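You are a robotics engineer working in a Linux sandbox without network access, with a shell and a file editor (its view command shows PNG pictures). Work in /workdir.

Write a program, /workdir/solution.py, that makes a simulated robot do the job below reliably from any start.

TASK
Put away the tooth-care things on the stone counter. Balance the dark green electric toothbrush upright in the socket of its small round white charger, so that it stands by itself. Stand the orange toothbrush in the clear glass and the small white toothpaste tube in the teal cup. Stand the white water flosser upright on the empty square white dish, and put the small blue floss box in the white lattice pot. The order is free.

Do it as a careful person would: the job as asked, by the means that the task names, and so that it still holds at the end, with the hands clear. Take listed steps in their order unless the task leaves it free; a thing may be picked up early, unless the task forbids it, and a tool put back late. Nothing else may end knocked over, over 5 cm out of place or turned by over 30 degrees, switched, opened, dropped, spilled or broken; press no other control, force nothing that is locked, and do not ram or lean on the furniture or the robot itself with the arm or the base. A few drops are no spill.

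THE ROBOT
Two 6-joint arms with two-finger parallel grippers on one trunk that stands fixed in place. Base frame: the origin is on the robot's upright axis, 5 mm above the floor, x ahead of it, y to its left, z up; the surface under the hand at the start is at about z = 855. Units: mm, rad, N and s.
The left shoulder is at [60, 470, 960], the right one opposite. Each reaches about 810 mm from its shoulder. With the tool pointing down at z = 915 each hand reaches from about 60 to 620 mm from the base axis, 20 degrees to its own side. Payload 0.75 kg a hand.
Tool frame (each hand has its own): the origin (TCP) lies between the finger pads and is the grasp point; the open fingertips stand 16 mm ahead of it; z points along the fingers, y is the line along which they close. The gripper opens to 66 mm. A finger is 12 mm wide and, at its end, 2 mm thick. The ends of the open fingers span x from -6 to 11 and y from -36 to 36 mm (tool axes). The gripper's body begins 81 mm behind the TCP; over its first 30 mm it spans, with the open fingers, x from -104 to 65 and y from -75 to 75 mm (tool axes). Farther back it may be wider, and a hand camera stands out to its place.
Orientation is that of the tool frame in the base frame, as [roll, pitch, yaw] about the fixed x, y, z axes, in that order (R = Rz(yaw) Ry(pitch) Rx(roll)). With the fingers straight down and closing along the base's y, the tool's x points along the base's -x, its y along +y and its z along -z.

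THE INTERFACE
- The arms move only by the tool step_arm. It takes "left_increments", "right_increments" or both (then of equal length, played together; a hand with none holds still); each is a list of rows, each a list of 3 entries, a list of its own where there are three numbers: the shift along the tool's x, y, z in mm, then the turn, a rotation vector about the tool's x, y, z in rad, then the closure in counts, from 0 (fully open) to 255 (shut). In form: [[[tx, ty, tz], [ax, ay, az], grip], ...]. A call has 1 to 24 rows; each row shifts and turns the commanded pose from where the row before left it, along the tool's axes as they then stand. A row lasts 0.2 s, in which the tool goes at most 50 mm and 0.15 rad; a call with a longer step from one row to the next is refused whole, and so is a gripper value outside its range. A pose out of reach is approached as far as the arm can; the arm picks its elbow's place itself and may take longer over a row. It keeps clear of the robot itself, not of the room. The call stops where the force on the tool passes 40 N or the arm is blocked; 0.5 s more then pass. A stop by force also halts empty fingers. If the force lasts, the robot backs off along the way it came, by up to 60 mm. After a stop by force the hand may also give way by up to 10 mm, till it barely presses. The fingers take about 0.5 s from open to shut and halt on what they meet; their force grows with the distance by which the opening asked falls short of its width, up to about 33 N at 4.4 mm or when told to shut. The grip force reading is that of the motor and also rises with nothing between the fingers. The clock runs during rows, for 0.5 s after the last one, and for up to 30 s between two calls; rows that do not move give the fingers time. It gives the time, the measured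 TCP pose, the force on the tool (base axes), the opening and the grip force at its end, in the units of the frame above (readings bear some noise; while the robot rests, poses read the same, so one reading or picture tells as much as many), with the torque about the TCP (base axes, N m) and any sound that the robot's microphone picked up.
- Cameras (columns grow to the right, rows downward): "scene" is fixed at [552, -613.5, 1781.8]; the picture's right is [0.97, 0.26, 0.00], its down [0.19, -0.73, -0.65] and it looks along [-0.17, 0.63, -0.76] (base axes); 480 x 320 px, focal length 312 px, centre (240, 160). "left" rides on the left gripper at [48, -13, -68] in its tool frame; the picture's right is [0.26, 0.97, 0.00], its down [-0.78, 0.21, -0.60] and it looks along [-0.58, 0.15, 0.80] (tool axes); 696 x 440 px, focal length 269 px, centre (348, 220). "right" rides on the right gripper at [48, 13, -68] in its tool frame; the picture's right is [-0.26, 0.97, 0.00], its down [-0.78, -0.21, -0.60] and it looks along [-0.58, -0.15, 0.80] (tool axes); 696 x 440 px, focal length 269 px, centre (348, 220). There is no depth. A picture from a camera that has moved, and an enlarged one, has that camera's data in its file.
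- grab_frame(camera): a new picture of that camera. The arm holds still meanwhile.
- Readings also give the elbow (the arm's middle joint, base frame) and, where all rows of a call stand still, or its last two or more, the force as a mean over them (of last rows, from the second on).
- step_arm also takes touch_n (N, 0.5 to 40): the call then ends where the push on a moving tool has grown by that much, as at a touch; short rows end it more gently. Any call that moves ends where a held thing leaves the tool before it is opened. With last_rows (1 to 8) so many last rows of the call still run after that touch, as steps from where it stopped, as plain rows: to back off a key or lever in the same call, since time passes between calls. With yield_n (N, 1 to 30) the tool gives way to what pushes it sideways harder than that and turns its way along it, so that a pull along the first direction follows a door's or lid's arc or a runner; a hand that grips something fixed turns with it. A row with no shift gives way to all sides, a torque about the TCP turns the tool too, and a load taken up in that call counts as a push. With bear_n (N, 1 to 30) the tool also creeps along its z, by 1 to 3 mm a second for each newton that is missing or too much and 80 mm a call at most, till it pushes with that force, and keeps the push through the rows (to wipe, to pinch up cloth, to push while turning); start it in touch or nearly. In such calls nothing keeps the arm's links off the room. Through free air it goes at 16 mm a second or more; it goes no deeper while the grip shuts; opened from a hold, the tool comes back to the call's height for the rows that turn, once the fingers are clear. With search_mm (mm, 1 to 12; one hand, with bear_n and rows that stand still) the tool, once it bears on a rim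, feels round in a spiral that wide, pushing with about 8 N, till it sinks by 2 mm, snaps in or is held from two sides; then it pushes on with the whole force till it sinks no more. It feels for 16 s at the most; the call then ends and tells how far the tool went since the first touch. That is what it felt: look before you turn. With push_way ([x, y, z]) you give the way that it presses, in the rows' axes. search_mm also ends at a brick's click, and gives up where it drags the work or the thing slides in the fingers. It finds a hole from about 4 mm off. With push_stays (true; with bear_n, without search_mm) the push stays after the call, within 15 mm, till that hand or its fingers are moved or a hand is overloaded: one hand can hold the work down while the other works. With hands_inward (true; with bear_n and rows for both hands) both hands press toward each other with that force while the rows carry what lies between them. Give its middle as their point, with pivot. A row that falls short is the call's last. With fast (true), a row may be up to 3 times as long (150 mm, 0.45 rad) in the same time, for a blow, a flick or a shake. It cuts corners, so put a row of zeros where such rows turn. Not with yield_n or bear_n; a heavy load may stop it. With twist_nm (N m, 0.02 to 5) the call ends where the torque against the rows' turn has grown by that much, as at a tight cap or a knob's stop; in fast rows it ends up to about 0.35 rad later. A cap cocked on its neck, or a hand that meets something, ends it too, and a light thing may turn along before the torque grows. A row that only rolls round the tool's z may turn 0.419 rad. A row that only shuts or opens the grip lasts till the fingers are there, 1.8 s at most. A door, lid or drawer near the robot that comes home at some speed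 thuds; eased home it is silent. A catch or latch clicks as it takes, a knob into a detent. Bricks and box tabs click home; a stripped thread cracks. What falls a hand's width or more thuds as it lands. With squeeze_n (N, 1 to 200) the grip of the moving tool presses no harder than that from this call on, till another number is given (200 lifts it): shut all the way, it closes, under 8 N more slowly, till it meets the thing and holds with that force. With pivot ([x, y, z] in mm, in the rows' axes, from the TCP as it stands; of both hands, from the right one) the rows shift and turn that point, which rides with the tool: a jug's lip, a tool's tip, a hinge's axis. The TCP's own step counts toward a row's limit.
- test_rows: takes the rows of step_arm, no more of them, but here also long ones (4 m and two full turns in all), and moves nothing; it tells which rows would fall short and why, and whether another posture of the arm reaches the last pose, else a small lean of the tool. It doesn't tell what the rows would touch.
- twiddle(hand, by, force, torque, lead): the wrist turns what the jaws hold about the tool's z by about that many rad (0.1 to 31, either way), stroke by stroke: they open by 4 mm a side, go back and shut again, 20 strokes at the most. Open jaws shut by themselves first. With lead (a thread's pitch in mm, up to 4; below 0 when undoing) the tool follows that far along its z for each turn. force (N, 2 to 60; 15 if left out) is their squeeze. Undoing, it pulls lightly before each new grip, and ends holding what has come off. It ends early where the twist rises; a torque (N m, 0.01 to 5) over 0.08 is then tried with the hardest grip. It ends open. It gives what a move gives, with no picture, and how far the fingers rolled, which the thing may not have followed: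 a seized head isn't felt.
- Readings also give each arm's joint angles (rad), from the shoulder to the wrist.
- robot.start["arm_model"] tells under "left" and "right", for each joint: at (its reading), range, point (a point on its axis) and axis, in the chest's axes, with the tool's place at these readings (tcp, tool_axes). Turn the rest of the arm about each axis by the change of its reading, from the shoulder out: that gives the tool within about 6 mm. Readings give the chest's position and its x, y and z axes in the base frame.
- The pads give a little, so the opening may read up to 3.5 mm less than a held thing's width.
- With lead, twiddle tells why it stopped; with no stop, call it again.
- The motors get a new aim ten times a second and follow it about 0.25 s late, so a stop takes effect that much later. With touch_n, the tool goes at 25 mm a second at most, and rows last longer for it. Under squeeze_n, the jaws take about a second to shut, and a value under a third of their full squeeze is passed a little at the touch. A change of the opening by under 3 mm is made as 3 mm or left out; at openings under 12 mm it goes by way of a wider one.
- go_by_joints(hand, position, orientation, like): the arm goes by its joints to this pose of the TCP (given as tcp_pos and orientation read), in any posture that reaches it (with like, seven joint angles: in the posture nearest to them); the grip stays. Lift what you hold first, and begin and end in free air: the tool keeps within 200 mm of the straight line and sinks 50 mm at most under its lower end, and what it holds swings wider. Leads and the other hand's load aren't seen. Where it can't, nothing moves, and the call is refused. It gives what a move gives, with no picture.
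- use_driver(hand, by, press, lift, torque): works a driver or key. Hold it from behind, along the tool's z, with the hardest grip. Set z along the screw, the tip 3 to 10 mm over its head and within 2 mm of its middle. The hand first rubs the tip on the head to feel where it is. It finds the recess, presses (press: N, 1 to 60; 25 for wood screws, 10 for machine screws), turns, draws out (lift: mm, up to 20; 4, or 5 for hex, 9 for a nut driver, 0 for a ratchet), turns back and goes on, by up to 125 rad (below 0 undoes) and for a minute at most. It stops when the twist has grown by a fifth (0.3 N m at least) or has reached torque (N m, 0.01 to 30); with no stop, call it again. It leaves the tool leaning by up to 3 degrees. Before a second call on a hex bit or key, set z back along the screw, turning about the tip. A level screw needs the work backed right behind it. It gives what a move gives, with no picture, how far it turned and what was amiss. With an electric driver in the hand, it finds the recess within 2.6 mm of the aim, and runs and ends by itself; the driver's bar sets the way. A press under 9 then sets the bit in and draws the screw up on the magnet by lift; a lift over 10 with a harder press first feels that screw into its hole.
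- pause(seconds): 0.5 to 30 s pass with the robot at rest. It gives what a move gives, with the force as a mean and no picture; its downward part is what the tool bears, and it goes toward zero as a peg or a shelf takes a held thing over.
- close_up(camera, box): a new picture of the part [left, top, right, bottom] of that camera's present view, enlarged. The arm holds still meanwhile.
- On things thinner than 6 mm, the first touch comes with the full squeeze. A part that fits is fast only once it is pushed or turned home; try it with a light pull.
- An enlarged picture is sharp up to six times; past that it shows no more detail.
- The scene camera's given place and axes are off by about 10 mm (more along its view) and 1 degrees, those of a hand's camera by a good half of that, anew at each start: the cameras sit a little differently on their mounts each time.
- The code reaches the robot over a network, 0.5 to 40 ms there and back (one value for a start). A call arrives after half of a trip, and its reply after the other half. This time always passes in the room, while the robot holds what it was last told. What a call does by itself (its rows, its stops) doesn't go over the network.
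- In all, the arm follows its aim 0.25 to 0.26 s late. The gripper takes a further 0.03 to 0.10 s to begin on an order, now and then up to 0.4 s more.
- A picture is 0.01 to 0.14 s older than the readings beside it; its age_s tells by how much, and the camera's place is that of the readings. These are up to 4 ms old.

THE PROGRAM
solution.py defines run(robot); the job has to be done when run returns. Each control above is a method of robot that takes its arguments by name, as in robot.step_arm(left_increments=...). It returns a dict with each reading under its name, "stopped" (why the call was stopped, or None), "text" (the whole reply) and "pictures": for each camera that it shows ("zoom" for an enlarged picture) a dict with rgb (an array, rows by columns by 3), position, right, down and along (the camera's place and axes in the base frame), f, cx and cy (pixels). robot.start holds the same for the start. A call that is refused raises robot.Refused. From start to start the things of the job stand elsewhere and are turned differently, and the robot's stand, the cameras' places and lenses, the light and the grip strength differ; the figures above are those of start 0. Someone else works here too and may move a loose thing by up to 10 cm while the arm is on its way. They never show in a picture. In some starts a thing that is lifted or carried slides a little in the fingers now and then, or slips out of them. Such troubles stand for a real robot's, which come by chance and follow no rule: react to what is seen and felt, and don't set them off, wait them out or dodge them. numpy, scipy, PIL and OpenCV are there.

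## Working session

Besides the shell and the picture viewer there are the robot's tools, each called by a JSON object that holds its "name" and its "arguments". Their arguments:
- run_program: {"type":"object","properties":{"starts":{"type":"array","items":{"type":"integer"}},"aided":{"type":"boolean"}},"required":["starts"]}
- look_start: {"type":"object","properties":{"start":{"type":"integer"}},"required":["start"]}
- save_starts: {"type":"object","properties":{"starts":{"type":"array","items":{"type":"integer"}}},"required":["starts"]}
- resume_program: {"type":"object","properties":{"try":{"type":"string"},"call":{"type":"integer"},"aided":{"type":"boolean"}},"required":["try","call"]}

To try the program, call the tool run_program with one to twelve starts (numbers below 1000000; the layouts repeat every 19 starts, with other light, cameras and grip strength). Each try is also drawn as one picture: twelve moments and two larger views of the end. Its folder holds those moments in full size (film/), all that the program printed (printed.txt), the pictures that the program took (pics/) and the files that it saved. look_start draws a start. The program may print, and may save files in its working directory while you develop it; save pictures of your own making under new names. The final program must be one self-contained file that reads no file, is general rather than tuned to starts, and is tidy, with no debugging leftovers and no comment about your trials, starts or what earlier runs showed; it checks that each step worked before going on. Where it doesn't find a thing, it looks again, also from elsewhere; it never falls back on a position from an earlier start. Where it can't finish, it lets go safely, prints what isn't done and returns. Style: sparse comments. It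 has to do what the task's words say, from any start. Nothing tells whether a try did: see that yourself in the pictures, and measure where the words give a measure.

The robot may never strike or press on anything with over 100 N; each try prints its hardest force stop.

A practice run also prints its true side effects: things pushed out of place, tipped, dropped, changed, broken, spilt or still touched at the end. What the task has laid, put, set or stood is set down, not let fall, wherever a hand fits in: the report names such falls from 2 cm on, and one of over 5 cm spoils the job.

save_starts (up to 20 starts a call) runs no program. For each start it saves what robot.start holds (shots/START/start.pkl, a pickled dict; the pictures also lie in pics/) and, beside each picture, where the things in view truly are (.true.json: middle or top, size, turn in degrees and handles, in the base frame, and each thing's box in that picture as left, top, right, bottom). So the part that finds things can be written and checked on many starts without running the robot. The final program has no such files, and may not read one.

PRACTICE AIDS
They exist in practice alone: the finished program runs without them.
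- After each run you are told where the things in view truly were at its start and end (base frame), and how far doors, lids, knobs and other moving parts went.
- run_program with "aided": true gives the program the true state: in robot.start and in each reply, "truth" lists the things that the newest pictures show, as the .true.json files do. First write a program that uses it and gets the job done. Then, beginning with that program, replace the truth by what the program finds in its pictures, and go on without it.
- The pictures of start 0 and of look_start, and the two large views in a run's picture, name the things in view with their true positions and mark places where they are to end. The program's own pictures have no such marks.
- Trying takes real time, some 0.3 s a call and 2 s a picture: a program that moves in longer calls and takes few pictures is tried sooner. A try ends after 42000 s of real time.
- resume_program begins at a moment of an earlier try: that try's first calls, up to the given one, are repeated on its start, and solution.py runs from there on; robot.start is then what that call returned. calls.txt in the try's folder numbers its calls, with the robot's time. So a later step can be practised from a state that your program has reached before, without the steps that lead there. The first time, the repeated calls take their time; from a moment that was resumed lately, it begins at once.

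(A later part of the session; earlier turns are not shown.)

```bash
cd /workdir && cat src/e_sight.py
```

```text
# ---------------------------------------------------------------- finding things in pictures

def in_sight(points, view, solids):
    seen = view.shows(points)
    for part, T in solids + view.robot:
        if seen.any():
            seen[seen] = ~part.hides((points[seen] - T[:3, 3]) @ T[:3, :3], (view.T[:3, 3] - T[:3, 3]) @ T[:3, :3])
    return seen


def solids_of(things):
    return [(part, thing.pose) for thing in things if thing.pose is not None for part in thing.parts]


def contour(thing, pose, view, others, step=3.):
    """The visible edge points of a thing in its own frame, and their normals in the picture."""
    points, normals = [], []
    for corners in [c for part in thing.parts for c in (part.points, *part.rims)]:
        u = view.project(apply(pose, corners))
        order = cv2.convexHull(u.astype(np.float32), returnPoints=False).ravel()
        order = np.r_[order, order[0]]
        sides = np.diff(u[order], axis=0)
        way = np.r_[0, np.cumsum(norm(sides, axis=1) + 1e-6)]
        length = way[-1] * abs(view.depth(apply(pose, corners)).mean()) / view.f
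        at = np.linspace(0, way[-1], int(np.clip(length / step, 4, 150)), endpoint=False) + 1e-7
        points.append(np.stack([np.interp(at, way, c) for c in corners[order].T], 1))
        normals.append(unit(sides[np.searchsorted(way, at) - 1])[:, ::-1] * [1, -1])
    points, normals = np.concatenate(points), np.concatenate(normals)
    seen = in_sight(apply(pose, points), view, [(part, pose) for part in thing.parts] + solids_of(others))
    return points[seen], normals[seen], seen.mean()


def edge_strength(view, pixels, normals):
    """How much more the picture changes along the normals than across them, and the change in all."""
    a, b, total = np.moveaxis(sample(view.edges, pixels), -1, 0)
    x, y = np.moveaxis(normals, -1, 0)
    return a * (x * x - y * y) + b * 2 * x * y, total


def edge_match(view, pixels, normals):
    directed, total = edge_strength(view, pixels, normals)
    return directed / (total + view.noise)


class Sighting:
    """Pictures of the place where a thing is thought to be."""

    def __init__(self, thing, pose, views, others, cell, margin=25., most=8):
        self.thing, self.others = thing, [o for o in others if o is not thing and o.pose is not None]
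        points = apply(pose, thing.points)
        worth = [contour(thing, pose, v, self.others, 10.)[2] * min(v.f * cell / v.depth(points).mean(), 1) ** .5
                 if v.shows(points).any() and v.depth(points).min() > 5 else 0 for v in views]
        self.views = [views[k].cut(points, margin, cell) for k in np.argsort(worth)[::-1][:most] if worth[k] > .04]

    def contours(self, pose, step=3.):
        found = [(view, *contour(self.thing, pose, view, self.others, step)) for view in self.views]
        return [c for c in found if len(c[1]) > 3]

    def best_shift(self, pose, shifts, reluctance=0.):
        total, count = np.zeros(len(shifts)), 10
        for view, points, normals, _ in self.contours(pose, 6.):
            total += edge_match(view, view.project(apply(pose, points) + shifts[:, None]), normals).sum(1)
            count += len(points)
        scores = total / count - reluctance * norm(shifts, axis=1)
        return scores.max(), shifted(pose, shifts[scores.argmax()])

    def fit(self, pose, spread, reaches=(5., 2.5, 1.5), about=None):
        """Draws the outline onto the nearest edges; `spread` is the freedom of turn, shift and size in frame `about`."""
        about = frame(p=apply(pose, self.thing.middle)) if about is None else about
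        inner, x = inv(about) @ pose, np.zeros(7)

        def posed(x):
            return nudged(about, x * spread) @ inner @ np.diag(np.r_[[1 + x[6] * spread[6]] * 3, 1])

        for reach in reaches:
            marks = []
            for view, points, normals, _ in self.contours(nudged(about, x * spread) @ inner):
                placed = apply(posed(x), points)
                cell = view.depth(placed).mean() / view.f
                span = max(reach / cell, 1.8)
                steps = np.linspace(-span, span, 31)
                pixels = view.project(placed)
                directed, _ = edge_strength(view, pixels[:, None] + normals[:, None] * steps[:, None], normals[:, None])
                mid = directed[:, 1:-1]
                peak = (mid > directed[:, :-2]) & (mid >= directed[:, 2:]) & (mid > .5 * view.noise)
                merit = peak * (mid.clip(0) / (mid.clip(0) + 6 * view.noise)) ** .5 * (1 - .6 * (steps[1:-1] / span) ** 2)
                i = np.flatnonzero(merit.max(1) > 0)
                j = merit[i].argmax(1) + 1
                offset = steps[j] + peak_shift(*(directed[i, j + d] for d in (-1, 0, 1))) * span / 15
                marks.append((view, points[i], normals[i], pixels[i] + normals[i] * offset[:, None],
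                              cell / np.hypot(.2 * reach, .4 * cell), merit[i, j - 1]))
            if not marks:
                break

            def misfit(x):
                T = posed(x)
                return np.concatenate([((view.project(apply(T, points)) - edge) * normals).sum(1) * weight
                                       for view, points, normals, edge, weight, _ in marks])
            J = np.stack([misfit(x + d) - misfit(x) for d in .01 * np.eye(7)], 1) / .01
            for _ in range(4):
                r = misfit(x)
                w = .3 * np.concatenate([m[5] for m in marks]) / (1 + r * r / 4)
                x = x - np.linalg.solve((J.T * w) @ J + np.eye(7), (J.T * w) @ r + x)
        return nudged(about, x * spread) @ inner, 1 + x[6] * spread[6]

    def support(self, pose):
        """How well the edges bear the pose out (0 to 1), and how many whole outlines are in sight."""
        edges, sight = [0.], 0.
        for view, points, normals, share in self.contours(pose):
            edges += edge_match(view, view.project(apply(pose, points)), normals).tolist()
            sight += share
        return np.mean(edges), sight

    def likeness(self, pose):
        """The support, lessened where little is in sight, the colours are wrong or a bare face is covered."""
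        thing, colours, covered = self.thing, [0.], [0.]
        for view, points, _, _ in self.contours(pose):
            owner = np.argmin([part.distance(points) for part in thing.parts], 0)
            for k, part in enumerate(thing.parts):
                if part.colour and (owner == k).any():
                    inside = points[owner == k] + .4 * (part.middle - points[owner == k])
                    colours += sample(view.evidence(part.colour), view.project(apply(pose, inside))).tolist()
            if thing.bare is not None:
                face = apply(pose, thing.bare)
                rough = sample(view.edges, view.project(face))[:, 2] > 4e-3
                covered += rough[in_sight(face, view, solids_of(self.others))].tolist()
        support, sight = self.support(pose)
        shares = 2 * sight, (5 if thing.colour == 'white' else 2.5) * np.mean(colours), 1.1 - 2 * np.mean(covered)
        return support * np.clip(shares, 0, 1).prod()


def level_shifts(reach, step):
    return combinations(*[np.arange(-reach, reach + 1, step)] * 2, [0]).T


def freedom(thing, pose, shift=5., size=False):
    """The spread of a fit for a thing that rests on the counter."""
    standing = lean(pose) < .1
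    tilt, rise = (1e-5, .3) if standing else (.06, 2.)
    yaw = 1e-5 if standing and not thing.symmetry else .15
    return np.array([tilt, tilt, yaw, shift, shift, rise, thing.size_spread if size else 1e-6])


class Area:
    """A box of the counter, cut into cells."""

    def __init__(self, z, low, high, cell):
        self.z, self.corner, self.cell = z, low, cell
        self.cells = grid(*(np.arange(a, b, cell) for a, b in zip(low, high)))
        self.shape = self.cells.shape[:2]

    def flat(self, view, image, height):
        return view.from_above(image, self.z + height, self.corner, self.shape, self.cell)

    def sharpness(self, view):
        distance = np.hypot(norm(self.cells - view.T[:2, 3], axis=-1), view.T[2, 3] - self.z)
        return (np.minimum(1.3 * view.f / distance, 1) ** 2).astype(np.float32)


def rim_scores(thing, views, area):
    score = np.zeros(area.shape, np.float32)
    for rim in thing.parts[-1].rims:
        height, radius = rim[:, 2].max(), rim[:, 0].max()
        total, weight = np.zeros((*area.shape, 2), np.float32), np.zeros(area.shape, np.float32)
        for view in views:
            w = cv2.erode(area.flat(view, view.unblocked(), height), np.ones((7, 7))) * area.sharpness(view) ** 2
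            if w.max() > .05:
                edges = edge_tensor(area.flat(view, view.rgb, height))
                total += edges[..., :2] * (w / (edges[..., 2] + 2e-4))[..., None]
                weight += w
        span = np.arange(-35, 36) * area.cell
        offsets = grid(span, span)[..., ::-1]
        ring = np.exp(-(norm(offsets, axis=-1) - radius) ** 2 / 4)
        for k, wave in enumerate((np.cos, np.sin)):
            score += cv2.filter2D(total[..., k] / (weight + .5), -1, ring * wave(2 * bearing(offsets)) / ring.sum())
    return score, np.broadcast_to(UPRIGHT, (*area.shape, 3, 3))


def colour_scores(thing, rests, views, area):
    """How far the thing's colours stand out from their surroundings at each cell, and at which turn."""
    heights, reach = np.array([5, 14, 28, 48, 70, 95, 130, 180]), int((thing.radius + 50) / area.cell)
    votes = {}
    for colour in {part.colour for part in thing.parts} - {None}:
        total = np.zeros((len(heights), *area.shape, 2), np.float32)
        for view in views:
            free = view.unblocked()
            layers = blur(cv2.merge([view.evidence(colour) * free, free]), 1.)
            total += area.sharpness(view)[..., None] * np.array([area.flat(view, layers, h) for h in heights])
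        votes[colour] = np.pad(total[..., 0] / (total[..., 1] + .05), ((0, 0), (reach, reach), (reach, reach)), 'edge')

    def mean_vote(colour, points):
        ij = (points[:, :2] / area.cell).round().astype(int) + reach
        levels = np.abs(points[:, 2:] - heights).argmin(1)
        return sum(votes[colour][k, i:, j:][:area.shape[0], :area.shape[1]] for (i, j), k in zip(ij, levels)) / len(ij)

    cloud = np.random.default_rng(0).uniform(thing.points.min(0) - 25, thing.points.max(0) + 25, (20000, 3))
    around = cloud[np.abs(outside_by(planes_of(thing.points), cloud) - 18) < 6][:80]
    inside = {c: cloud[np.min([p.distance(cloud) for p in thing.parts if p.colour == c], 0) < 0][:40] for c in votes}
    best, attitudes = np.zeros(area.shape), np.zeros((*area.shape, 3, 3))
    for rest in rests:
        alike = thing.symmetry if rest is UPRIGHT else 1
        for yaw in np.arange(0, 360 / alike, 20 if rest is UPRIGHT else 8) if alike else [0]:
            T = thing.resting(rot_z(rad(yaw)) @ rest, 0, 0, 0)
            beside = apply(T, around)
            beside = beside[(beside[:, 2] > -8) & (beside[:, 2] < apply(T, thing.points)[:, 2].max() + 8)]
            score = np.prod([(mean_vote(c, apply(T, inside[c])) - (.7 if c == 'white' else 1.5) * mean_vote(c, beside)
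                              ).clip(0) + .01 for c in votes], 0)
            attitudes[score > best] = T[:3, :3]
            best = np.maximum(best, score)
    return best, attitudes


def likely_poses(thing, rests, views, others, z, low, high):
    rimmed = thing.parts[-1].rims
    area = Area(z, low - thing.radius, high + thing.radius, 1.5 if rimmed else 4.)
    score, attitudes = rim_scores(thing, views, area) if rimmed else colour_scores(thing, rests, views, area)
    score[((area.cells < low) | (area.cells > high)).any(-1)] = -1
    for other in others:
        room = .35 * (np.ptp(other.points[:, 1]) + np.ptp(thing.points[:, 1]))
        score[norm(area.cells - other.place[:2], axis=-1) < room] = -1
    for _ in range(12 if thing.colour == 'white' else 5):
        at = np.unravel_index(score.argmax(), score.shape)
        if score[at] > 0:
            yield thing.resting(attitudes[at], *area.cells[at], z)
        score[norm(area.cells - area.cells[at], axis=-1) < 30] = -1


def search(thing, rests, views, others, z, low, high, measure=False, mistaken=None):
    """The likeliest resting pose within a box of the counter, as (likeness, pose, form, scale)."""
    shifts = level_shifts(18, 2)
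    others, rough = [o for o in others if o is not thing and o.pose is not None], []
    for pose in likely_poses(thing, rests, views, others, z, low, high):
        sighting = Sighting(thing, pose, views, others, 1.5, 45.)
        yaws = [-8, -4, 0, 4, 8] if lean(pose) > .1 else np.arange(0, 360 / thing.symmetry, 15) if thing.symmetry else [0]
        pivot = frame(p=apply(pose, thing.middle))
        _, pose = max((sighting.best_shift(pivot @ frame(rot_z(rad(yaw))) @ inv(pivot) @ pose, shifts) for yaw in yaws),
                      key=lambda found: found[0])
        if all(norm(o.place - apply(pose, thing.middle)) > 25 for o in others):
            likeness = sighting.likeness(pose)
            if not (mistaken and mistaken(thing, pose, likeness)):
                rough.append((likeness, pose))
    found, (form, scale) = [], (thing.form, thing.scale)
    for _, pose in sorted(rough, key=lambda r: -r[0])[:3]:
        sighting = Sighting(thing, pose, views, others, .8)
        for each in thing.forms if measure else [form]:
            for quarter in range(4 if len(thing.forms) > 1 else 1):
                fitted = pose @ frame(rot_z(quarter * np.pi / 2))
                thing.shape_as(each, scale)
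                for reaches in (5., 3.), (2., 1.5):
                    fitted, grown = sighting.fit(fitted, freedom(thing, pose, size=measure), reaches)
                    thing.shape_as(each, thing.scale * grown)
                oddity = ((thing.scale - 1) / (thing.size_spread + .03)) ** 2
                found.append((sighting.likeness(fitted) - .03 * oddity, fitted, each, thing.scale))
    thing.shape_as(form, scale)
    return max(found, key=lambda f: f[0], default=(0., None, form, scale))
```

```bash
cd /workdir && cat src/f_plan.py src/g_rig.py
```

```text
# ---------------------------------------------------------------- planning

def strewn(points, step):
    """Points about `step` apart on the surface of a convex body."""
    hull = ConvexHull(points)
    weights = np.array([(i, j, 20 - i - j) for i in range(21) for j in range(21 - i)]) / 20
    cloud = np.r_[points[hull.vertices], (weights @ points[hull.simplices]).reshape(-1, 3)]
    return cloud[np.unique((cloud / step).round(), axis=0, return_index=True)[1]]


HAND_POINTS = np.concatenate([strewn(part.points, 17) for part in HAND_PARTS])
FINGER_POINTS = strewn(finger(1), 7)
FOREARM_POINTS = rings(*[(z, 36) for z in range(120, 331, 35)], sides=6)
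APPROACH, LIFT, LOW_CLUTTER, HIGH_CLUTTER = 55., 25., 32., 160.
Plan = collections.namedtuple('Plan', 'cost arm grasp width holder goal')


def finger_points(opening):
    one = FINGER_POINTS + np.multiply.outer(opening, [0, .5, 0])[..., None, :]
    return np.concatenate([one, one * [1, -1, 1]], -2)


def surface_points(thing):
    return np.concatenate([strewn(part.points, 9) for part in thing.parts])


def wide_open(width):
    return np.minimum(width + 24, FULL_OPENING)


def ajar(width):
    return np.minimum(width + 4.5, FULL_OPENING)


def squeezed(gap, least, ample):
    return np.where(gap < least, np.inf, 3 * ((ample - gap).clip(0) / (ample - least)) ** 2)


class Room:
    """What the arms keep clear of. Whatever lies beyond the things of the job is taken to be tall."""

    def __init__(self, z, things, arms, views):
        self.z, self.things, self.arms = z, things, arms
        self.area = area = Area(z, np.array([100, -900]), np.array([960, 900]), 4.)
        votes = np.zeros((*area.shape, 2), np.float32)
        for view in views:
            free = view.unblocked()
            stony = norm(chroma(blur(view.rgb, 1.)) - view.tint, axis=-1) < .13
            layers = blur(cv2.merge([stony * (view.rgb[..., 0] > 45) * free, free]), 1.)
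            votes += area.flat(view, layers, 0) * area.sharpness(view)[..., None]
        covered = (votes[..., 0] < .3 * (votes[..., 1] + .02)).astype(np.uint8)
        for thing in self.placed():
            covered[self.inside(apply(thing.pose, thing.points)) > -14] = 0
        covered = cv2.morphologyEx(covered, cv2.MORPH_OPEN, np.ones((3, 3), np.uint8))
        self.bare = cv2.distanceTransform(1 - covered, cv2.DIST_L2, 5) * area.cell
        self.among = self.inside([thing.place for thing in self.placed()])
        patches = cv2.connectedComponents(covered)[1]
        covered[np.isin(patches, patches[:45])] = 0
        self.from_low = cv2.distanceTransform(1 - covered, cv2.DIST_L2, 5) * area.cell
        places = np.array([thing.place for thing in self.placed()])
        self.from_high = 60 + self.inside(np.r_[places, places * [.6, 0, 1] - [0, 900, 0], places * [.6, 0, 1] + [0, 900, 0]])
        self.wall = max(places[:, 1].max() + 200, 630)

    def inside(self, points):
        return -outside_by(planes_of(swollen(np.multiply(points, [1, 1, 0]), 1) * [1, 1, 1e5]),
                           np.dstack([self.area.cells, np.zeros(self.area.shape)]))

    def placed(self, *but):
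        return [thing for thing in self.things if thing.pose is not None and thing not in but]

    def gap(self, points, things):
        """For each set of points, its least distance from the things."""
        low, high = points.min(-2), points.max(-2)
        gap = np.full(points.shape[:-2], 30.)
        for thing in things:
            corners = apply(thing.pose, thing.points)
            near = ((low < corners.max(0) + 30) & (high > corners.min(0) - 30)).all(-1)
            if near.any():
                gap[near] = np.minimum(gap[near], thing.distance(points[near]).min(-1))
        return gap

    def cells(self, points):
        ij = ((points[..., :2] - self.area.corner) / self.area.cell).astype(int).clip(0, np.subtract(self.area.shape, 1))
        return ij[..., 0], ij[..., 1]

    def clutter_gap(self, points):
        at, height = self.cells(points), points[..., 2] - self.z
        return np.minimum(np.maximum(self.from_low[at], height - LOW_CLUTTER),
                          np.maximum(self.from_high[at], height - HIGH_CLUTTER)).min(-1)

    def frame_gap(self, arm, points):
        """The least distance from the counter, the wall and the arm's own base."""
        base = np.maximum(norm(points[..., :2] - arm.shoulder[:2], axis=-1) - 100, points[..., 2] - arm.shoulder[2] - 90)
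        return np.min([points[..., 2] - self.z, self.wall - points[..., 1], base], (0, -1))

    def arm_gap(self, arm, points):
        other = self.arms[1 - self.arms.index(arm)]
        hand = apply(other.pose, [[0, 0, -80], [0, 0, -HAND]])
        return norm(points[..., ::5, None, :] - hand, axis=-1).min((-2, -1)) - 115

    def crowding(self, arm, ways, opening, close, load=None):
        """The cost of each row of tool poses. The fingers may come very near the thing `close`."""
        hand, fingers = apply(ways, HAND_POINTS), apply(ways, finger_points(opening)[..., None, :, :])
        others = self.placed(close, load)
        close = [close] if close else []
        cost = (squeezed(np.minimum(self.gap(hand, others), self.frame_gap(arm, hand)), 6, 28)
                + squeezed(self.gap(hand, close), 6, 20) + squeezed(self.gap(fingers, others), 3, 20)
                + squeezed(self.gap(fingers, close), 1, 7) + (10 - self.clutter_gap(hand)).clip(0) / 10)
        return cost.max(-1)


def strain(arm, ways):
    """The cost of the postures for each row of tool poses."""
    q, spare = arm.posture(ways)
    swing = np.abs(np.diff(q, axis=-2)).max((-2, -1))
    cost = 12 * (.3 - spare.min(-1)).clip(0) ** 2 + swing ** 2 + .03 * (q[..., 0, 3::2] ** 2).sum(-1)
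    return np.where((spare.min(-1) > 0) & (swing < 1.2), cost, np.inf)


def seated(goal, holder, height=0.):
    """A goal as a pose in the room; without a holder it is one already."""
    return shifted(goal, height * UP + (holder.pose[:3, 3] + holder.floor * UP if holder else 0))


def rise(thing, poses, holder):
    """How far the thing has to be lifted from these poses to be clear of the holder."""
    lowest = apply(poses, thing.points)[..., 2].min(-1)
    return np.maximum(holder.pose[2, 3] + holder.rim * holder.scale + 22 - lowest, LIFT) if holder else LIFT + 0 * lowest


def way_out(T, height):
    """The poses by which the open hand leaves: back along the fingers, but straight up out of a deep holder."""
    out = np.where(np.asarray(height)[..., None] > 0, unit(UP - .5 * T[..., :3, 2]), -T[..., :3, 2])
    return [shifted(T, out * share * APPROACH) for share in (.25, .5, 1)]


def picks(room, arm, thing):
    grasps, widths, costs = thing.grasps()
    T = thing.pose @ grasps
    sunk = (room.z + 1 - apply(T, finger_points(wide_open(widths)))[..., 2].min(-1)).clip(0)
    T = shifted(T, sunk[:, None] * UP)
    ways = np.stack([backed(T, APPROACH), backed(T, APPROACH / 2), T, shifted(T, LIFT * UP)], 1)
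    costs = costs + strain(arm, ways) + np.where(sunk < 3, sunk / 5, np.inf)
    for failed in thing.failed_grasps:
        costs += 2 * np.exp(-2 * ((T[:, :3, :3] - failed[:3, :3]) ** 2).sum((1, 2)))
    ok = np.flatnonzero(np.isfinite(costs))
    costs[ok] += room.crowding(arm, ways[ok, :3], wide_open(widths[ok]), thing)
    return [Plan(costs[k], arm, inv(thing.pose) @ T[k], widths[k], None, None) for k in np.argsort(costs) if costs[k] < np.inf]


def puts(room, thing, plans, holder, goals, costs):
    """Completes the plans by a goal each, the cheapest first."""
    poses, options, ready = seated(goals, holder), [], []
    heights = rise(thing, poses, holder)[:, None] * UP
    for plan in plans:
        T = poses @ plan.grasp
        ways = np.stack([shifted(T, heights), shifted(T, heights / 2), T, *way_out(T, depth_in(holder, T))], 1)
        swing = np.abs(plan.arm.posture(ways[:, 0])[0] - plan.arm.posture(thing.pose @ plan.grasp)[0]).max(-1)
        least = plan.cost + costs + strain(plan.arm, ways) + np.where(swing < 3, swing ** 2 / 8, np.inf)
        ok = np.flatnonzero(np.isfinite(least))
        tight = squeezed(room.gap(apply(T[ok], finger_points(ajar(plan.width))), [holder] if holder else []), 3.5, 7)
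        options += [(least[k] + t, plan, goals[k], ways[k]) for k, t in zip(ok, tight) if t < np.inf]
    for count, (cost, plan, goal, way) in enumerate(sorted(options, key=lambda option: option[0])):
        while ready and ready[0].cost <= cost + count / 300:
            yield ready.pop(0)
        cost += room.crowding(plan.arm, way, ajar(plan.width), holder, thing)
        if cost < np.inf:
            ready = sorted(ready + [plan._replace(cost=cost, holder=holder, goal=goal)], key=lambda p: p.cost)
    yield from ready


def depth_in(holder, T):
    return holder.pose[2, 3] + holder.rim + 10 - T[..., 2, 3] if holder else 0 * T[..., 2, 3]


def free_poses(room, thing, rests):
    """Resting poses on a few roomy spots of the counter, and their costs."""
    space = np.min([room.bare * 2, room.among * 3 + 200, np.full(room.area.shape, 150)]
                   + [norm(room.area.cells - other.place[:2], axis=-1) for other in room.placed(thing)], 0)
    space -= norm(room.area.cells - thing.place[:2], axis=-1) / 12
    poses = []
    for _ in range(4):
        spot = room.area.cells[np.unravel_index(space.argmax(), space.shape)]
        space[norm(room.area.cells - spot, axis=-1) < 70] = -np.inf
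        poses += [thing.resting(rot_z(rad(yaw)) @ rest, *spot, room.z) for rest in rests for yaw in ALL_ROUND[::2]]
    poses = np.array(poses)
    points = apply(poses, surface_points(thing))
    gap = np.minimum(room.gap(points, room.placed(thing)), room.bare[room.cells(points)].min(1))
    return poses, squeezed(gap, 12, 30) + norm(apply(poses, [thing.middle])[:, 0] - thing.place, axis=1) / 300


def direct_plan(room, thing, holder):
    return next(puts(room, thing, [p for arm in room.arms for p in picks(room, arm, thing)], holder, *thing.goals()), None)


def detour(room, thing, holder):
    """A move to a free spot from where the thing can be taken better; its cost includes the rest of the way."""
    start, options = thing.pose, []
    grips = [p for arm in room.arms for p in picks(room, arm, thing)]
    for rest in thing.rests:
        firsts = itertools.islice(puts(room, thing, grips, None, *free_poses(room, thing, [rest])), 400)
        distinct = {plan.goal.tobytes(): plan for plan in reversed(list(firsts))}
        for first in sorted(distinct.values(), key=lambda plan: plan.cost)[:14]:
            thing.pose = first.goal
            second = direct_plan(room, thing, holder)
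            thing.pose = start
            options.append(first._replace(cost=first.cost + 4 + (second.cost if second else 50)))
    return min(options, key=lambda plan: plan.cost, default=None)


def joint_line(arm, a, b, level=None):
    """Postures from a to b, or None; `level` is a direction in the tool frame that keeps pointing up."""
    Q = np.linspace(a, b, int(np.abs((b - a) * [1, 1, .8, .4, .4, .3]).max() / .025) + 2)
    if level is None:
        return Q
    T = arm.tool(Q)
    tilt = np.cross(T[:, :3, :3] @ level, UP)
    T[:, :3, :3] = turns(tilt - np.linspace(tilt[0], tilt[-1], len(T))) @ T[:, :3, :3]
    Q, spare = arm.posture(T)
    return Q if spare.min() > -.03 and np.abs(np.diff(Q, axis=0)).max() < .25 and norm(tilt, axis=1).max() < .7 else None


def route(room, arm, goal, opening, load=None, grasp=None):
    """A clear way to the posture `goal`, found among a few dozen postures on the way, or None."""
    start, rng = arm.q, np.random.default_rng(0)
    ends = arm.tool(np.array([start, goal]))
    own = np.r_[HAND_POINTS, finger_points(opening)]
    level = None
    if load:
        own = np.r_[own, apply(inv(grasp), surface_points(load))]
        level = grasp[2, :3] if lean(ends @ inv(grasp)).max() < .4 else None

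    def gaps(Q):
        _, fore, T = arm.links(Q, arm.base())
        points = np.concatenate([apply(T, own), apply(fore, FOREARM_POINTS)], 1)
        return (np.c_[room.gap(points, room.placed(load)), room.frame_gap(arm, points) + 5, room.clutter_gap(points) + 10,
                      room.arm_gap(arm, points)],
                norm(T[:, None, :3, 3] - ends[:, :3, 3], axis=-1))

    at_ends = gaps(np.array([start, goal]))[0]

    def clear(Q, margin):
        gap, distances = gaps(Q)
        return (gap > np.minimum((at_ends - 2 + margin / 150 * distances[..., None]).min(1), margin)).all(1)

    share = rng.uniform(-.3, 1.3, (150, 1)).clip(0, 1)
    T = arm.tool(start + share * (goal - start))
    if level is not None:
        T[:, :3, :3] = turns(np.cross(T[:, :3, :3] @ level, UP)) @ T[:, :3, :3]
    offsets = rng.uniform([-200, -120, 0], [30, 120, 260], (150, 3)) * rng.uniform(.15, 1, (150, 1))
    offsets[::3, :2] = 0
    Q, spare = arm.posture(shifted(T, offsets))
    for margin in (24, 14, 7):
        nodes = np.r_[[start, goal], Q[(spare > 0) & clear(Q, margin)]]
        places = arm.tool(nodes)[:, :3, 3]
        lengths = norm(places[:, None] - places, axis=-1) + 60 * norm(nodes[:, None] - nodes, axis=-1) + 40
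        lines = {}
        while len(lines) < 250:
            before = dijkstra(lengths, indices=1, return_predecessors=True)[1]
            if before[0] < 0:
                break
            i, way = 0, []
            while i != 1:
                j = before[i]
                if (i, j) not in lines:
                    line = joint_line(arm, nodes[i], nodes[j], level)
                    lines[i, j] = line if line is not None and clear(line, margin).all() else None
                if lines[i, j] is None:
                    lengths[i, j] = lengths[j, i] = np.inf
                    lengths[max(i, j)] += 10
                    break
                way.append(lines[i, j])
                i = j
            else:
                return np.concatenate(way)
    return None


# ---------------------------------------------------------------- moving and looking

SWEEP = np.array([[.99, -.35, 1.67, -.12, 1.26, .21], [.65, -.1, 1.41, -.08, 1.32, -1.17], [-.16, .42, .91, 1., 1.65, -2.7],
                  [-.33, .23, 1.08, .78, 1.81, -2.2], [-.3, -.52, 1.72, .38, 1.66, -.7], [-.14, -.6, 1.83, .38, 1.53, .81],
                  [-.09, -.5, 1.81, .99, 1.42, 1.49], [1.31, -.36, 1.63, -.5, 1.49, 2.38]])
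HOME = np.array([0, -.4, 1.6, 0, 1.6, 0])


class Setback(Exception):
    """A step did not work out."""


def closure(opening):
    return int(round(255 * (1 - opening / FULL_OPENING)))


def paced(arm, Q, speed):
    """One posture for each row along the path Q, easing in and out; `speed` is in mm a row."""
    places = arm.tool(Q)[:, :3, 3]
    steps = np.maximum(norm(np.diff(places, axis=0), axis=1), 220 * norm(np.diff(Q, axis=0), axis=1)) / speed
    way = np.r_[0, np.cumsum(steps + 1e-9)]
    count = int(way[-1] + min(way[-1], 2)) + 1
    rate = np.minimum(np.minimum(np.arange(count), np.arange(count)[::-1]) + .7, 2.5)
    return np.stack([np.interp(np.cumsum(rate) / rate.sum() * way[-1], way, q) for q in Q.T], 1)


class Rig:
    def __init__(self, robot):
        self.robot = robot
        self.arms = [Arm(name, robot.start) for name in ('left', 'right')]
        self.scene = View(robot.start['pictures']['scene'], self.arms)
        self.stone, self.tints, self.calibration = None, {}, {}

    def other(self, arm):
        return self.arms[1 - self.arms.index(arm)]

    def play(self, postures, **options):
        """Sends rows of motor angles, for one arm or both."""
        rows = {arm: [row for target in targets for row in arm.rows_to(target)] for arm, targets in postures.items()}
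        count = max(map(len, rows.values()))
        for arm, own in rows.items():
            own += [[[0, 0, 0], [0, 0, 0], arm.closure]] * (count - len(own))
        for first in range(0, count, 24):
            batch = {arm.name + '_increments': own[first:first + 24] for arm, own in rows.items()}
            try:
                reply = self.robot.step_arm(**batch, **options)
                self.read(reply)
            except self.robot.Refused as refusal:
                reply = {'stopped': f'the move was refused: {refusal}'}
            if reply['stopped']:
                for arm in self.arms:
                    arm.assume_at_rest()
                raise Setback(reply['stopped'])

    def read(self, reply):
        for arm in self.arms:
            arm.update(reply)

    def follow(self, paths, speed=32., **options):
        self.play({arm: paced(arm, np.r_[[arm.target + arm.offset], Q[1:]], speed) - arm.offset
                   for arm, Q in paths.items()}, **options)

    def swing(self, goals):
        self.follow({arm: joint_line(arm, arm.q, q) for arm, q in goals.items()})
        for arm in goals:
            if not arm.aligned:
                self.realign(arm)

    def slide(self, arm, *poses, speed=9., **options):
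        way = [arm.tool(arm.target + arm.offset)]
        for T in poses:
            way += between(way[-1], T, 3, .02)
        Q, spare = arm.posture(np.array(way))
        if spare.min() < -.1 or np.abs(np.diff(Q, axis=0)).max() > .3:
            raise Setback('out of reach')
        self.follow({arm: Q}, speed, **options)

    def settle(self, arm, within=1.5, point=(0, 0, 0), rounds=4):
        """Makes up for what the joints fall short by, for a point given in the tool frame."""
        for _ in range(rounds):
            at = apply(arm.pose, point)
            miss = apply(arm.tool(arm.target + arm.offset), point) - at
            if norm(miss) < within:
                break
            J = (apply(arm.tool(arm.q + 1e-4 * np.eye(6)[:3]), [point])[:, 0] - at).T / 1e-4
            steps = np.linalg.solve(J.T @ J + 3000 * np.eye(3), J.T @ miss)
            for j in np.flatnonzero(np.abs(steps) * norm(J, axis=0) > .35 * norm(miss)):
                arm.trim[int(arm.drag[j] > 0), j] += np.clip(.8 * steps[j], -.015, .015)
                arm.drag[j] = np.sign(steps[j])
            self.play({arm: [arm.target]})

    def grip(self, arm, opening, squeeze=200.):
        arm.closure = closure(opening)
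        self.play({arm: [arm.target] * 2}, squeeze_n=squeeze)

    def realign(self, arm):
        """Makes the commanded pose a known one, as is needed at the start and after a stop."""
        T = arm.reading(arm.aim)
        with contextlib.suppress(self.robot.Refused):
            self.read(self.robot.go_by_joints(
                hand=arm.name, position=T[:3, 3].tolist(), like=np.insert(arm.aim, 2, 0).tolist(),
                orientation=Rotation.from_matrix(T[:3, :3]).as_euler('xyz').tolist()))
            arm.command, arm.aligned = T, True

    def enlarged(self, view, low, high):
        picture = self.robot.close_up(camera=view.arm.name if view.arm else 'scene',
                                      box=np.r_[low, high].astype(float).tolist())['pictures']['zoom']
        part = View(picture, self.arms, view.arm)
        part.T, part.tint = view.T, view.tint
        return part

    def close_up(self, view, points, margin=30.):
        u = view.project(points) + .5
        needed = np.ptp(u, axis=0) + 2 * margin * view.f / view.depth(points).mean()
        half = view.size / 2 * np.clip((needed / view.size).max(), 1 / 6, 1)
        middle = np.clip((u.min(0) + u.max(0)) / 2, half, view.size - half)
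        return self.enlarged(view, middle - half, middle + half)

    def overview(self):
        """The scene camera's view of the counter, four times enlarged."""
        whole = View(self.robot.start['pictures']['scene'], self.arms)
        (w, h), counter = whole.size, grid(range(260, 960, 20), range(-900, 900, 20), (855, 1100)).reshape(-1, 3)
        whole.rgb = np.zeros((4 * h, 4 * w, 3), np.uint8)
        whole.f, whole.centre, whole.T, whole.tint = 4 * whole.f, 4 * whole.centre + 1.5, self.scene.T, self.scene.tint
        for i, j in np.unique(self.scene.project(counter[self.scene.shows(counter)]) * 4 // (w, h), axis=0).astype(int):
            corner = np.array([i * w, j * h]) / 4
            whole.rgb[j * h:(j + 1) * h, i * w:(i + 1) * w] = self.enlarged(self.scene, corner, corner + (w / 4, h / 4)).rgb
        return whole

    def hand_view(self, arm):
        """A new picture; the stone in it also corrects the arm's joint offsets."""
        view = View(self.robot.grab_frame(camera=arm.name)['pictures'][arm.name], self.arms, arm)
        if self.stone:
            view.tint = self.tints[arm]
            found = self.stone.locate(view) or self.stone.locate(view, (True, False), 8., .03)
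            if found:
                def errors(x):
                    return self.calibration[arm] + np.r_[x * rad([.1, .15, .15, .3, .3, .3]), np.zeros(12)]
                pixels, points = found
                weight = min(1., np.sqrt(40 / len(points)))
                arm.errors = errors(least_squares(
                    lambda x: np.r_[weight * (view.project(points, arm.camera(view.motors, errors(x))) - pixels).ravel(), x],
                    np.zeros(6), loss='soft_l1').x)
                view.T = arm.camera(view.motors, arm.errors)
            view.found = found
        return view

    def look(self, *spots):
        """Both hands' views, and close-ups of each set of points from all cameras."""
        wide = [self.hand_view(arm) for arm in self.arms]
        groups = []
        for points in spots:
            groups.append([])
            for view in wide + [self.scene]:
                if view.shows(points).any():
                    far = view.depth(points).min() > .5 * view.f
                    groups[-1].append(self.close_up(view, points) if far else view)
        return wide, groups

    def survey(self, x=320., z=1200., spots=(450, 270, 90)):
        views = []
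        for left, right in zip(spots, spots[::-1]):
            self.swing({arm: arm.posture(frame(pointing(0, rad(62)), [x, y, z]))[0]
                        for arm, y in zip(self.arms, (left, -right))})
            views += map(self.hand_view, self.arms)
        self.swing({arm: HOME for arm in self.arms})
        return views

    def calibrate(self):
        overview, views = self.overview(), []
        for arm in self.arms:
            arm.closure = 245
        for motors in SWEEP:
            self.swing({arm: motors for arm in self.arms})
            views += map(self.hand_view, self.arms)
        self.swing({arm: HOME for arm in self.arms})
        views += self.survey()
        self.stone, placed = calibrate(overview, self.scene.T, 855., self.arms, views)
        spots = grid(range(430, 600, 12), range(-500, 500, 12), [self.stone.z]).reshape(-1, 3)
        seen = collections.defaultdict(list)
        for view in [overview] + views:
            u, v = view.project(spots[view.shows(spots)]).astype(int).T
            seen[view.arm].append(chroma(view.rgb[v, u][view.smooth_stone()[v, u] > 0]))
        self.tints = {camera: np.median(np.concatenate(tints), 0) for camera, tints in seen.items()}
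        for view in [overview, self.scene] + views:
            view.tint = self.tints[view.arm]
        self.scene.T = overview.T
        self.calibration = {arm: arm.errors for arm in self.arms}
        return [overview] + placed
```

```bash
cd /workdir && cat src/h_job.py
```

```text
# ---------------------------------------------------------------- keeping track of the things

COUNTER = np.array([280, -700]), np.array([780, 720])
VANTAGES = [(320, 1200, (450, 270, 90)), (400, 1230, (490, 320, 150)), (280, 1170, (400, 220, 40))]
LOOSE = np.array([.15, .15, .15, 5, 5, 3, 1e-6])
FAIR_FIT = .55


def outline(thing):
    return apply(thing.pose, thing.points)


def best(scored):
    return max(scored, key=lambda pair: pair[0])


class Tracker:
    def __init__(self, rig, things, views):
        self.rig, self.things, self.z = rig, things, rig.stone.z
        self.match = {}  # how well each thing's shape matched when it was first found
        self.stowed = set()
        for vantage in VANTAGES[1:] + [None]:
            for thing in things:
                if thing.pose is None:
                    self.discover(thing, views)
            if vantage and len(self.match) < len(things):
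                views = views + rig.survey(*vantage)
        self.first_views, self.first_places = views, {thing: thing.place for thing in self.match}

    def discover(self, thing, views):
        for rests in [thing.rests] if thing.rests is ON_SIDE else [thing.rests[:1], thing.rests]:
            likeness, pose, *shape = search(thing, rests, views, self.things, self.z, *COUNTER, measure=True)
            note('discover', thing.name, likeness, *shape)
            if likeness > thing.least_likeness:
                self.match[thing], thing.pose = likeness, pose
                return thing.shape_as(*shape)

    def mistaken(self, thing, pose, likeness):
        """Whether what looks like the thing was there already while the thing stood elsewhere."""
        if norm(apply(pose, thing.middle) - self.first_places[thing]) < thing.radius:
            return False
        sighting = Sighting(thing, pose, self.first_views, [], 1.5, 45.)
        return sighting.likeness(sighting.best_shift(pose, level_shifts(3, 1))[1]) > .7 * likeness

    def find(self, thing, views, near=None, least=FAIR_FIT):
        box = COUNTER if near is None else (near[:2] - 125, near[:2] + 125)
        likeness, pose, *_ = search(thing, thing.rests, views, self.things, self.z, *box, mistaken=self.mistaken)
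        pose is not None and note('find', thing, pose, views, likeness, self.match[thing])
        if likeness < least * self.match[thing]:
            return False
        thing.pose = pose
        return True

    def refit(self, thing, views, measure=False):
        """Corrects a resting thing's pose. Returns how well it fits (about 1 at best), or None if it is out of sight."""
        pose, scale = thing.pose.copy(), thing.scale
        if lean(pose) < .1:
            pose = frame(turn(np.cross(pose[:3, 2], UP)) @ pose[:3, :3], np.r_[pose[:2, 3], self.z])
        sighting = Sighting(thing, pose, views, self.things, .6)
        _, pose = sighting.best_shift(pose, level_shifts(8, 1), .004)
        pose, grown = sighting.fit(pose, freedom(thing, pose, size=measure), (2.5, 1.5))
        if measure:
            thing.shape_as(thing.form, scale * grown)
        support, sight = sighting.support(pose)
        fit = support / self.match[thing] if sight > .35 else None
        (measure or support < .7 * self.match[thing]) and note('refit', thing, pose, views, support, sight, thing.scale)
        if fit and fit > FAIR_FIT:
            thing.pose = pose
        elif measure:
            thing.shape_as(thing.form, scale)
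        return fit

    def refit_held(self, arm, thing, views):
        """Follows a thing that may have slid or swung between the pads."""
        sighting = Sighting(thing, thing.pose, views, self.things, .6, 45.)
        pads = arm.pose @ frame(p=(PAD + TIP) / 2)
        slides = level_shifts(24, 2)[:, [0, 2, 1]] @ pads[:3, :3].T
        for swings in range(-10, 11, 5), range(-60, 61, 5):
            guesses = []
            for swing in rad(swings):
                score, pose = sighting.best_shift(pads @ frame(rot_y(swing)) @ inv(pads) @ thing.pose, slides, .003)
                guesses.append((score - .15 * abs(swing), pose))
            pose, _ = sighting.fit(best(guesses)[1], np.array([.04, .15, .05, 3, 1, 3, 1e-6]), (4., 2.5, 1.5), pads)
            support, sight = sighting.support(pose)
            if support > .75 * self.match[thing]:
                break
        note('held', thing, pose, views, support, sight)
        if sight > .6:
            if support < .35 * self.match[thing]:
                raise Setback('it is not seen in the fingers')
            thing.pose = pose

    def shows_through_mouth(self, thing, holder, views):
        disc = level_shifts(40, 2)
        points = apply(holder.pose, disc[norm(disc, axis=1) < holder.mouth - 6] + thing.shows_at * UP)
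        shares = []
        for view in views:
            seen = in_sight(points, view, solids_of(other for other in self.things if other is not thing))
            if seen.mean() > .6 and unit(view.T[:3, 3] - points[0])[2] > .5:
                shares.append(thing.covers(view.cut(points, 5, .7), points[seen]).mean())
        note('mouth', thing.name, *shares)
        return bool(max(shares) > .035) if shares else None

    def in_holder(self, thing, holder, views):
        """Whether the thing is seen on the holder's floor; None if no camera sees into it."""
        if thing.shows_at:
            return self.shows_through_mouth(thing, holder, views)
        floor = seated(np.eye(4), holder)
        sighting = Sighting(thing, floor, views, self.things, .8, 70., 5)

        def guesses():
            if thing.pose is not None:
                yield thing.pose
            for tilt in thing.leans:
                yaws = ALL_ROUND[::6] if tilt and thing.symmetry else [0]
                poses = [thing.resting(rot_z(rad(toward)) @ rot_y(tilt) @ rot_z(rad(yaw)), *floor[:3, 3])
                         for toward in (ALL_ROUND if thing.symmetry else [0]) for yaw in yaws]
                yield best(sighting.best_shift(pose, level_shifts(27, 3)) for pose in poses)[1]

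        for pose in guesses():
            pose, _ = sighting.fit(pose, LOOSE, (7., 4., 2.5, 1.5))
            support, sight = sighting.support(pose)
            points = apply(inv(floor) @ pose, thing.points)
            foot = points[points[:, 2] < points[:, 2].min() + 4].mean(0)
            note('in', thing, pose, views, support, sight, foot)
            if (support > .6 * self.match[thing] and sight > .25 and norm(foot[:2]) < holder.mouth
                    and points[:, 2].min() < holder.rim / 5 + 2 and lean(pose) < max(thing.leans) + .15):
                thing.pose = pose
                return True
        return False

    def stow(self, thing):
        self.stowed.add(thing)
        if thing.shows_at:
            thing.pose = None

    def review(self, *but):
        """Looks whether all that stands on the counter is still in its place; returns the things that are not."""
        views, moved = [self.rig.overview()] + self.rig.look()[0], []
        for thing in self.things:
            if thing.pose is not None and thing not in but and thing not in self.stowed:
                before = thing.place
                fit = self.refit(thing, views)
                if fit is not None and fit < .85:
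                    self.find(thing, views, before, max(fit + .05, FAIR_FIT))
                if norm(thing.place - before) > 5:
                    moved.append(thing)
        note('review', [t.name for t in moved])
        return moved

    def recount(self, holders):
        """Looks over the whole counter from above, and from elsewhere while anything is missing."""
        views, missing = [self.rig.overview()], sorted(self.match, key=lambda thing: thing in holders)
        for vantage in VANTAGES:
            views += self.rig.survey(*vantage)
            missing = [thing for thing in missing if not self.place_of(thing, holders.get(thing), views)]
            if not missing:
                break
        for thing in missing:
            thing.pose = None
        note('recount', [t.name for t in missing])

    def place_of(self, thing, holder, views):
        fit = 0.
        if thing.pose is not None and thing not in self.stowed and outline(thing)[:, 2].min() < self.z + 3:
            fit = self.refit(thing, views) or 0.
        if fit > .85:
            return True
        if holder and holder.pose is not None:
            inside = self.in_holder(thing, holder, views)
            if inside or (inside is None and thing in self.stowed):
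                self.stow(thing)
                return True
        self.stowed.discard(thing)
        return self.find(thing, views, least=max(fit + .05, FAIR_FIT)) or fit > FAIR_FIT


# ---------------------------------------------------------------- one thing's way

class Transfer:
    def __init__(self, rig, tracker, room, thing, plan):
        self.rig, self.tracker, self.room, self.thing, self.plan = rig, tracker, room, thing, plan
        self.arm, self.grasp = plan.arm, None

    def go(self, arm, T, opening):
        load = self.thing if self.grasp is not None and arm is self.arm else None
        way = route(self.room, arm, arm.posture(T)[0], opening, load, self.grasp)
        if way is None:
            raise Setback('there is no clear way')
        self.rig.follow({arm: way}, 20. if load else 32.)

    def post_watcher(self):
        """Brings the idle hand to where its camera sees both ends of the way."""
        arm, watcher, room = self.arm, self.rig.other(self.arm), self.room
        ends = np.array([self.thing.pose, seated(self.plan.goal, self.plan.holder)])
        spots = ends[:, :3, 3] + 20 * UP
        places = combinations((250, 330, 410), watcher.side * np.arange(40, 520, 60), room.z + np.array([200, 330])).T
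        T = np.array([watcher.looking(place, spots.mean(0) + 60 * UP) for place in places])
        busy = arm.posture(ends @ self.plan.grasp)[0]
        _, fore, hand = arm.links(np.r_[busy, [arm.q]], arm.base())
        innermost = (watcher.side * np.concatenate([apply(hand, HAND_POINTS), apply(fore, FOREARM_POINTS)], 1)[..., 1]).max()
        cost = strain(watcher, np.stack([T, T], 1)) + room.crowding(watcher, T[:, None], 0., None)
        cost += squeezed((watcher.side * apply(T, np.r_[HAND_POINTS, finger_points(0.)])[..., 1]).min(1) - innermost, 70, 160)
        eyes = (T @ watcher.mount)[:, :3, 3]
        standing = [(part, thing.pose) for thing in room.placed(self.thing, self.plan.holder) for part in thing.parts]
        for spot, q, weight in zip(spots, busy, (1, 2)):
            hidden = np.any([np.less(*stretch_inside(part.planes - [0, 0, 0, 15], apply(inv(S), eyes), apply(inv(S), spot)))
                             for part, S in arm.solids(q) + standing if part.distance(apply(inv(S), spot)) > 16], 0)
            cost += weight * (2 * hidden + norm(eyes - spot, axis=1) / 400
                              + (unit(eyes - spot) @ unit(self.rig.scene.T[:3, 3] - spot)) ** 4)
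        watcher.closure = closure(3)
        self.go(watcher, T[cost.argmin()] if cost.min() < np.inf else watcher.tool(HOME), 3.)

    def reach(self):
        """Brings the open fingers around the thing. False if something has been moved meanwhile."""
        rig, arm, thing, plan = self.rig, self.arm, self.thing, self.plan
        arm.closure = closure(wide_open(plan.width))
        self.go(arm, backed(thing.pose @ plan.grasp, APPROACH), wide_open(plan.width))
        if self.tracker.review():
            return False
        for distance in 22, 0:
            before = thing.place
            _, (views,) = rig.look(outline(thing))
            if (self.tracker.refit(thing, views, measure=True) or 0) < FAIR_FIT:
                raise Setback('it is not where it was')
            if norm(thing.place - before) > 5:
                return False
            rig.slide(arm, backed(thing.pose @ plan.grasp, distance), speed=5 + distance / 5)
            rig.settle(arm)
        return True

    def grab(self):
        rig, arm, thing = self.rig, self.arm, self.thing
        rig.grip(arm, 0, thing.squeeze)
        note('gripped', arm.opening, self.plan.width)
        if abs(arm.opening - self.plan.width) > 5 or arm.opening < SHUT:
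            rig.grip(arm, wide_open(self.plan.width))
            raise Setback('the fingers missed it')
        self.plan = self.plan._replace(width=arm.opening)
        self.grasp = inv(thing.pose) @ arm.pose
        rig.slide(arm, shifted(arm.pose, LIFT * UP))

    def holding(self):
        return self.grasp is not None and self.arm.opening > max(SHUT, self.plan.width / 4)

    def watch(self):
        """Looks at the thing in the hand and at its holder; returns how far its foot is from the goal."""
        thing, holder = self.thing, self.plan.holder
        if not self.holding():
            raise Setback('it slipped out')
        thing.pose = self.arm.pose @ inv(self.grasp)
        _, (views, *more) = self.rig.look(*[outline(t) for t in (thing, holder) if t])
        self.tracker.refit_held(self.arm, thing, views)
        self.grasp = inv(thing.pose) @ self.arm.pose
        fit = self.tracker.refit(holder, more[0]) if holder else None
        if fit is not None and fit < .7 and holder not in self.tracker.review(thing) and fit < .4:
            raise Setback(f'the {holder.name} is not where it was')
        note('miss', (thing.pose - self.goal())[:3, 3])
        return (thing.pose - self.goal())[:3, 3]

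    def goal(self, height=0.):
        return seated(self.plan.goal, self.plan.holder, height)

    def aim_for(self, holder):
        """Chooses the goal anew for the grasp as it now is; without a holder, on the counter."""
        goals = self.thing.goals() if holder else free_poses(self.room, self.thing, self.thing.rests)
        plan = next(puts(self.room, self.thing, [self.plan._replace(cost=0, grasp=self.grasp)], holder, *goals), None)
        if plan is None:
            raise Setback('it cannot be set down as it is held')
        self.plan = plan

    def bring(self, pose, speed=9., within=1.5):
        self.rig.slide(self.arm, pose @ self.grasp, speed=speed)
        self.rig.settle(self.arm, within, inv(self.grasp)[:3, 3])

    def hover(self):
        """Carries the thing to above its goal."""
        for tolerance in np.linspace(2, 5, 8):
            place = self.goal()
            miss = self.watch()
            if np.greater(apart(self.grasp, self.plan.grasp), (4, .08)).any() or apart(place, self.goal())[0] > 5:
                self.aim_for(self.plan.holder)
                miss = (self.thing.pose - self.goal())[:3, 3]
            above = self.goal(rise(self.thing, self.goal(), self.plan.holder))
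            distance, angle = apart(above, self.thing.pose)
            if norm(miss[:2]) < tolerance and distance < 12 and angle < .03 * tolerance:
                return
            if distance > 16 or angle > .12:
                self.go(self.arm, above @ self.grasp, self.plan.width)
            else:
                self.bring(above)
        raise Setback('it does not come to rest above its goal')

    def enter_socket(self):
        """Dips the lower edge of the tilted foot into the socket and draws it against the wall."""
        rim = self.plan.holder.rim - self.plan.holder.floor
        back = unit((self.arm.shoulder - self.thing.place) * [1, 1, 0])

        def leaning(tilt, shift, height):
            T = shifted(self.goal(height), shift * back)
            return frame(turn(np.cross(UP, back) * tilt) @ T[:3, :3], T[:3, 3])
        start = leaning(.15, -3, rim + 9)
        for _ in range(4):
            self.bring(start, 6., 1.2)
            self.watch()
            if norm((self.thing.pose - start)[:2, 3]) < 1.5:
                break
        way = leaning(.15, -3, rim - 2), leaning(.15, 2.5, rim - 4), leaning(.08, 1, rim - 9), leaning(0, 0, 3)
        self.rig.slide(self.arm, *[T @ self.grasp for T in way], speed=2.5)

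    def lower(self):
        """True once the thing has come down to its goal."""
        holder = self.plan.holder
        if isinstance(holder, Charger):
            self.enter_socket()
        else:
            height = max(rise(self.thing, self.goal(), holder) - 70, 12)
            self.bring(self.goal(height), 7., 2.)
            if norm(self.watch() - height * UP) > 9:
                return False
        if holder and self.thing.shows_at:
            self.bring(self.goal(1), 5., 2.)
            return apart(self.arm.pose, self.goal() @ self.grasp)[0] < 7
        self.rig.slide(self.arm, self.goal(-2) @ self.grasp, speed=3.)
        for _ in range(3):
            self.rig.settle(self.arm, 3.5, inv(self.grasp)[:3, 3], rounds=1)
            short = self.watch()[2]
            if not 2.5 < short < 9:
                break
        return short < (9 if holder and holder.rim > 20 else 4)

    def let_go(self):
        rig, arm, room = self.rig, self.arm, self.room
        openings = np.linspace(wide_open(self.plan.width), ajar(self.plan.width), 5)
        gaps = room.gap(apply(arm.pose, finger_points(openings)), room.placed(self.thing))
        arm.drag, arm.trim, arm.target = 0 * arm.drag, 0 * arm.trim, arm.motors
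        self.grasp = None
        rig.grip(arm, openings[np.argmax(gaps.clip(max=5))])
        rig.slide(arm, *way_out(arm.pose, depth_in(self.plan.holder, arm.pose)), speed=6.)

    def set_down(self):
        for _ in range(5):
            self.hover()
            if self.lower():
                return self.let_go()
            self.rig.slide(self.arm, shifted(self.arm.pose, rise(self.thing, self.thing.pose, self.plan.holder) * UP))
        raise Setback('it does not go down to its goal')

    def carry_out(self):
        tracker, thing = self.tracker, self.thing
        self.post_watcher()
        if self.reach():
            self.grab()
            self.set_down()
            holder = self.plan.holder
            _, (views,) = self.rig.look(np.r_[outline(thing), outline(holder or thing)])
            if holder and tracker.in_holder(thing, holder, views):
                tracker.stow(thing)
            elif holder or (tracker.refit(thing, views) or 0) < FAIR_FIT:
                raise Setback('it is not seen where it was set down')
        retire(self.rig, self.room, self.arm)

    def abandon(self):
        """Sets down what is still held: on a free spot, or else by touch where it is."""
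        rig, arm = self.rig, self.arm
        if not arm.aligned:
            with contextlib.suppress(Setback):
                rig.slide(arm, shifted(arm.pose, 30 * UP))
                rig.realign(arm)
        if self.holding():
            with contextlib.suppress(Setback):
                self.thing.pose = arm.pose @ inv(self.grasp)
                self.aim_for(None)
                self.set_down()
        if self.holding():
            with contextlib.suppress(Setback):
                self.thing.pose = arm.pose @ inv(self.grasp)
                rig.slide(arm, shifted(arm.pose, (self.room.z - outline(self.thing)[:, 2].min()) * UP), touch_n=15)
            with contextlib.suppress(Setback):
                self.let_go()


def retire(rig, room, arm):
    """Takes a hand out of the way."""
    for _ in range(3):
        with contextlib.suppress(Setback):
            way = route(room, arm, HOME, arm.opening)
            if way is not None:
                return rig.follow({arm: way})
            rig.slide(arm, shifted(arm.pose, 50 * unit(UP - .5 * arm.pose[:3, 2])))
    rig.swing({arm: HOME})


# ---------------------------------------------------------------- the job

def next_step(room, tasks):
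    """The first thing that can be put away with ease, else the easiest, with its plan."""
    options = []
    for planner, easy in (direct_plan, 5), (detour, 0):
        for thing, holder in tasks:
            plan = planner(room, thing, holder)
            note('plan', thing.name, planner.__name__, plan and plan.arm.name, plan and plan.cost)
            if plan and plan.cost < easy:
                return thing, plan
            if plan:
                options.append((thing, plan))
    return min(options, key=lambda option: option[1].cost, default=None)


def put_away(rig, tracker, room, holders):
    attempts, counted = collections.Counter(), False
    while True:
        step = next_step(room, [(thing, holder) for thing, holder in holders.items()
                                if thing not in tracker.stowed and attempts[thing] < 8
                                and thing.pose is not None and holder.pose is not None])
        if step is None and counted:
            return
        counted = False
        if step:
            thing, plan = step
            attempts[thing] += 1
            transfer, approach = Transfer(rig, tracker, room, thing, plan), thing.pose @ plan.grasp
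            try:
                transfer.carry_out()
                continue
            except Setback as setback:
                print(f'{thing.name}: {setback}')
                note('SETBACK', thing.name, setback)
                thing.failed_grasps.append(approach)
                transfer.abandon()
        for arm in sorted(rig.arms, key=lambda arm: arm.pose[2, 3]):
            retire(rig, room, arm)
        tracker.recount(holders)
        counted = True


def run(robot):
    things = cup, electric, orange, box, flosser, pot, dish, tube, charger, glass = [
        kind() for kind in (Cup, ElectricBrush, OrangeBrush, FlossBox, Flosser, Pot, Dish, Tube, Charger, Glass)]
    holders = {electric: charger, tube: cup, box: pot, orange: glass, flosser: dish}
    rig, tracker = Rig(robot), None
    try:
        views = rig.calibrate()
        tracker = Tracker(rig, things, views)
        put_away(rig, tracker, Room(rig.stone.z, things, rig.arms, views), holders)
    except Setback as setback:
        print(f'Stopped: {setback}')
    for thing, holder in holders.items():
        if not tracker or thing not in tracker.stowed:
            print(f'Not done: the {thing.name} is not seen in the {holder.name}.')
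```

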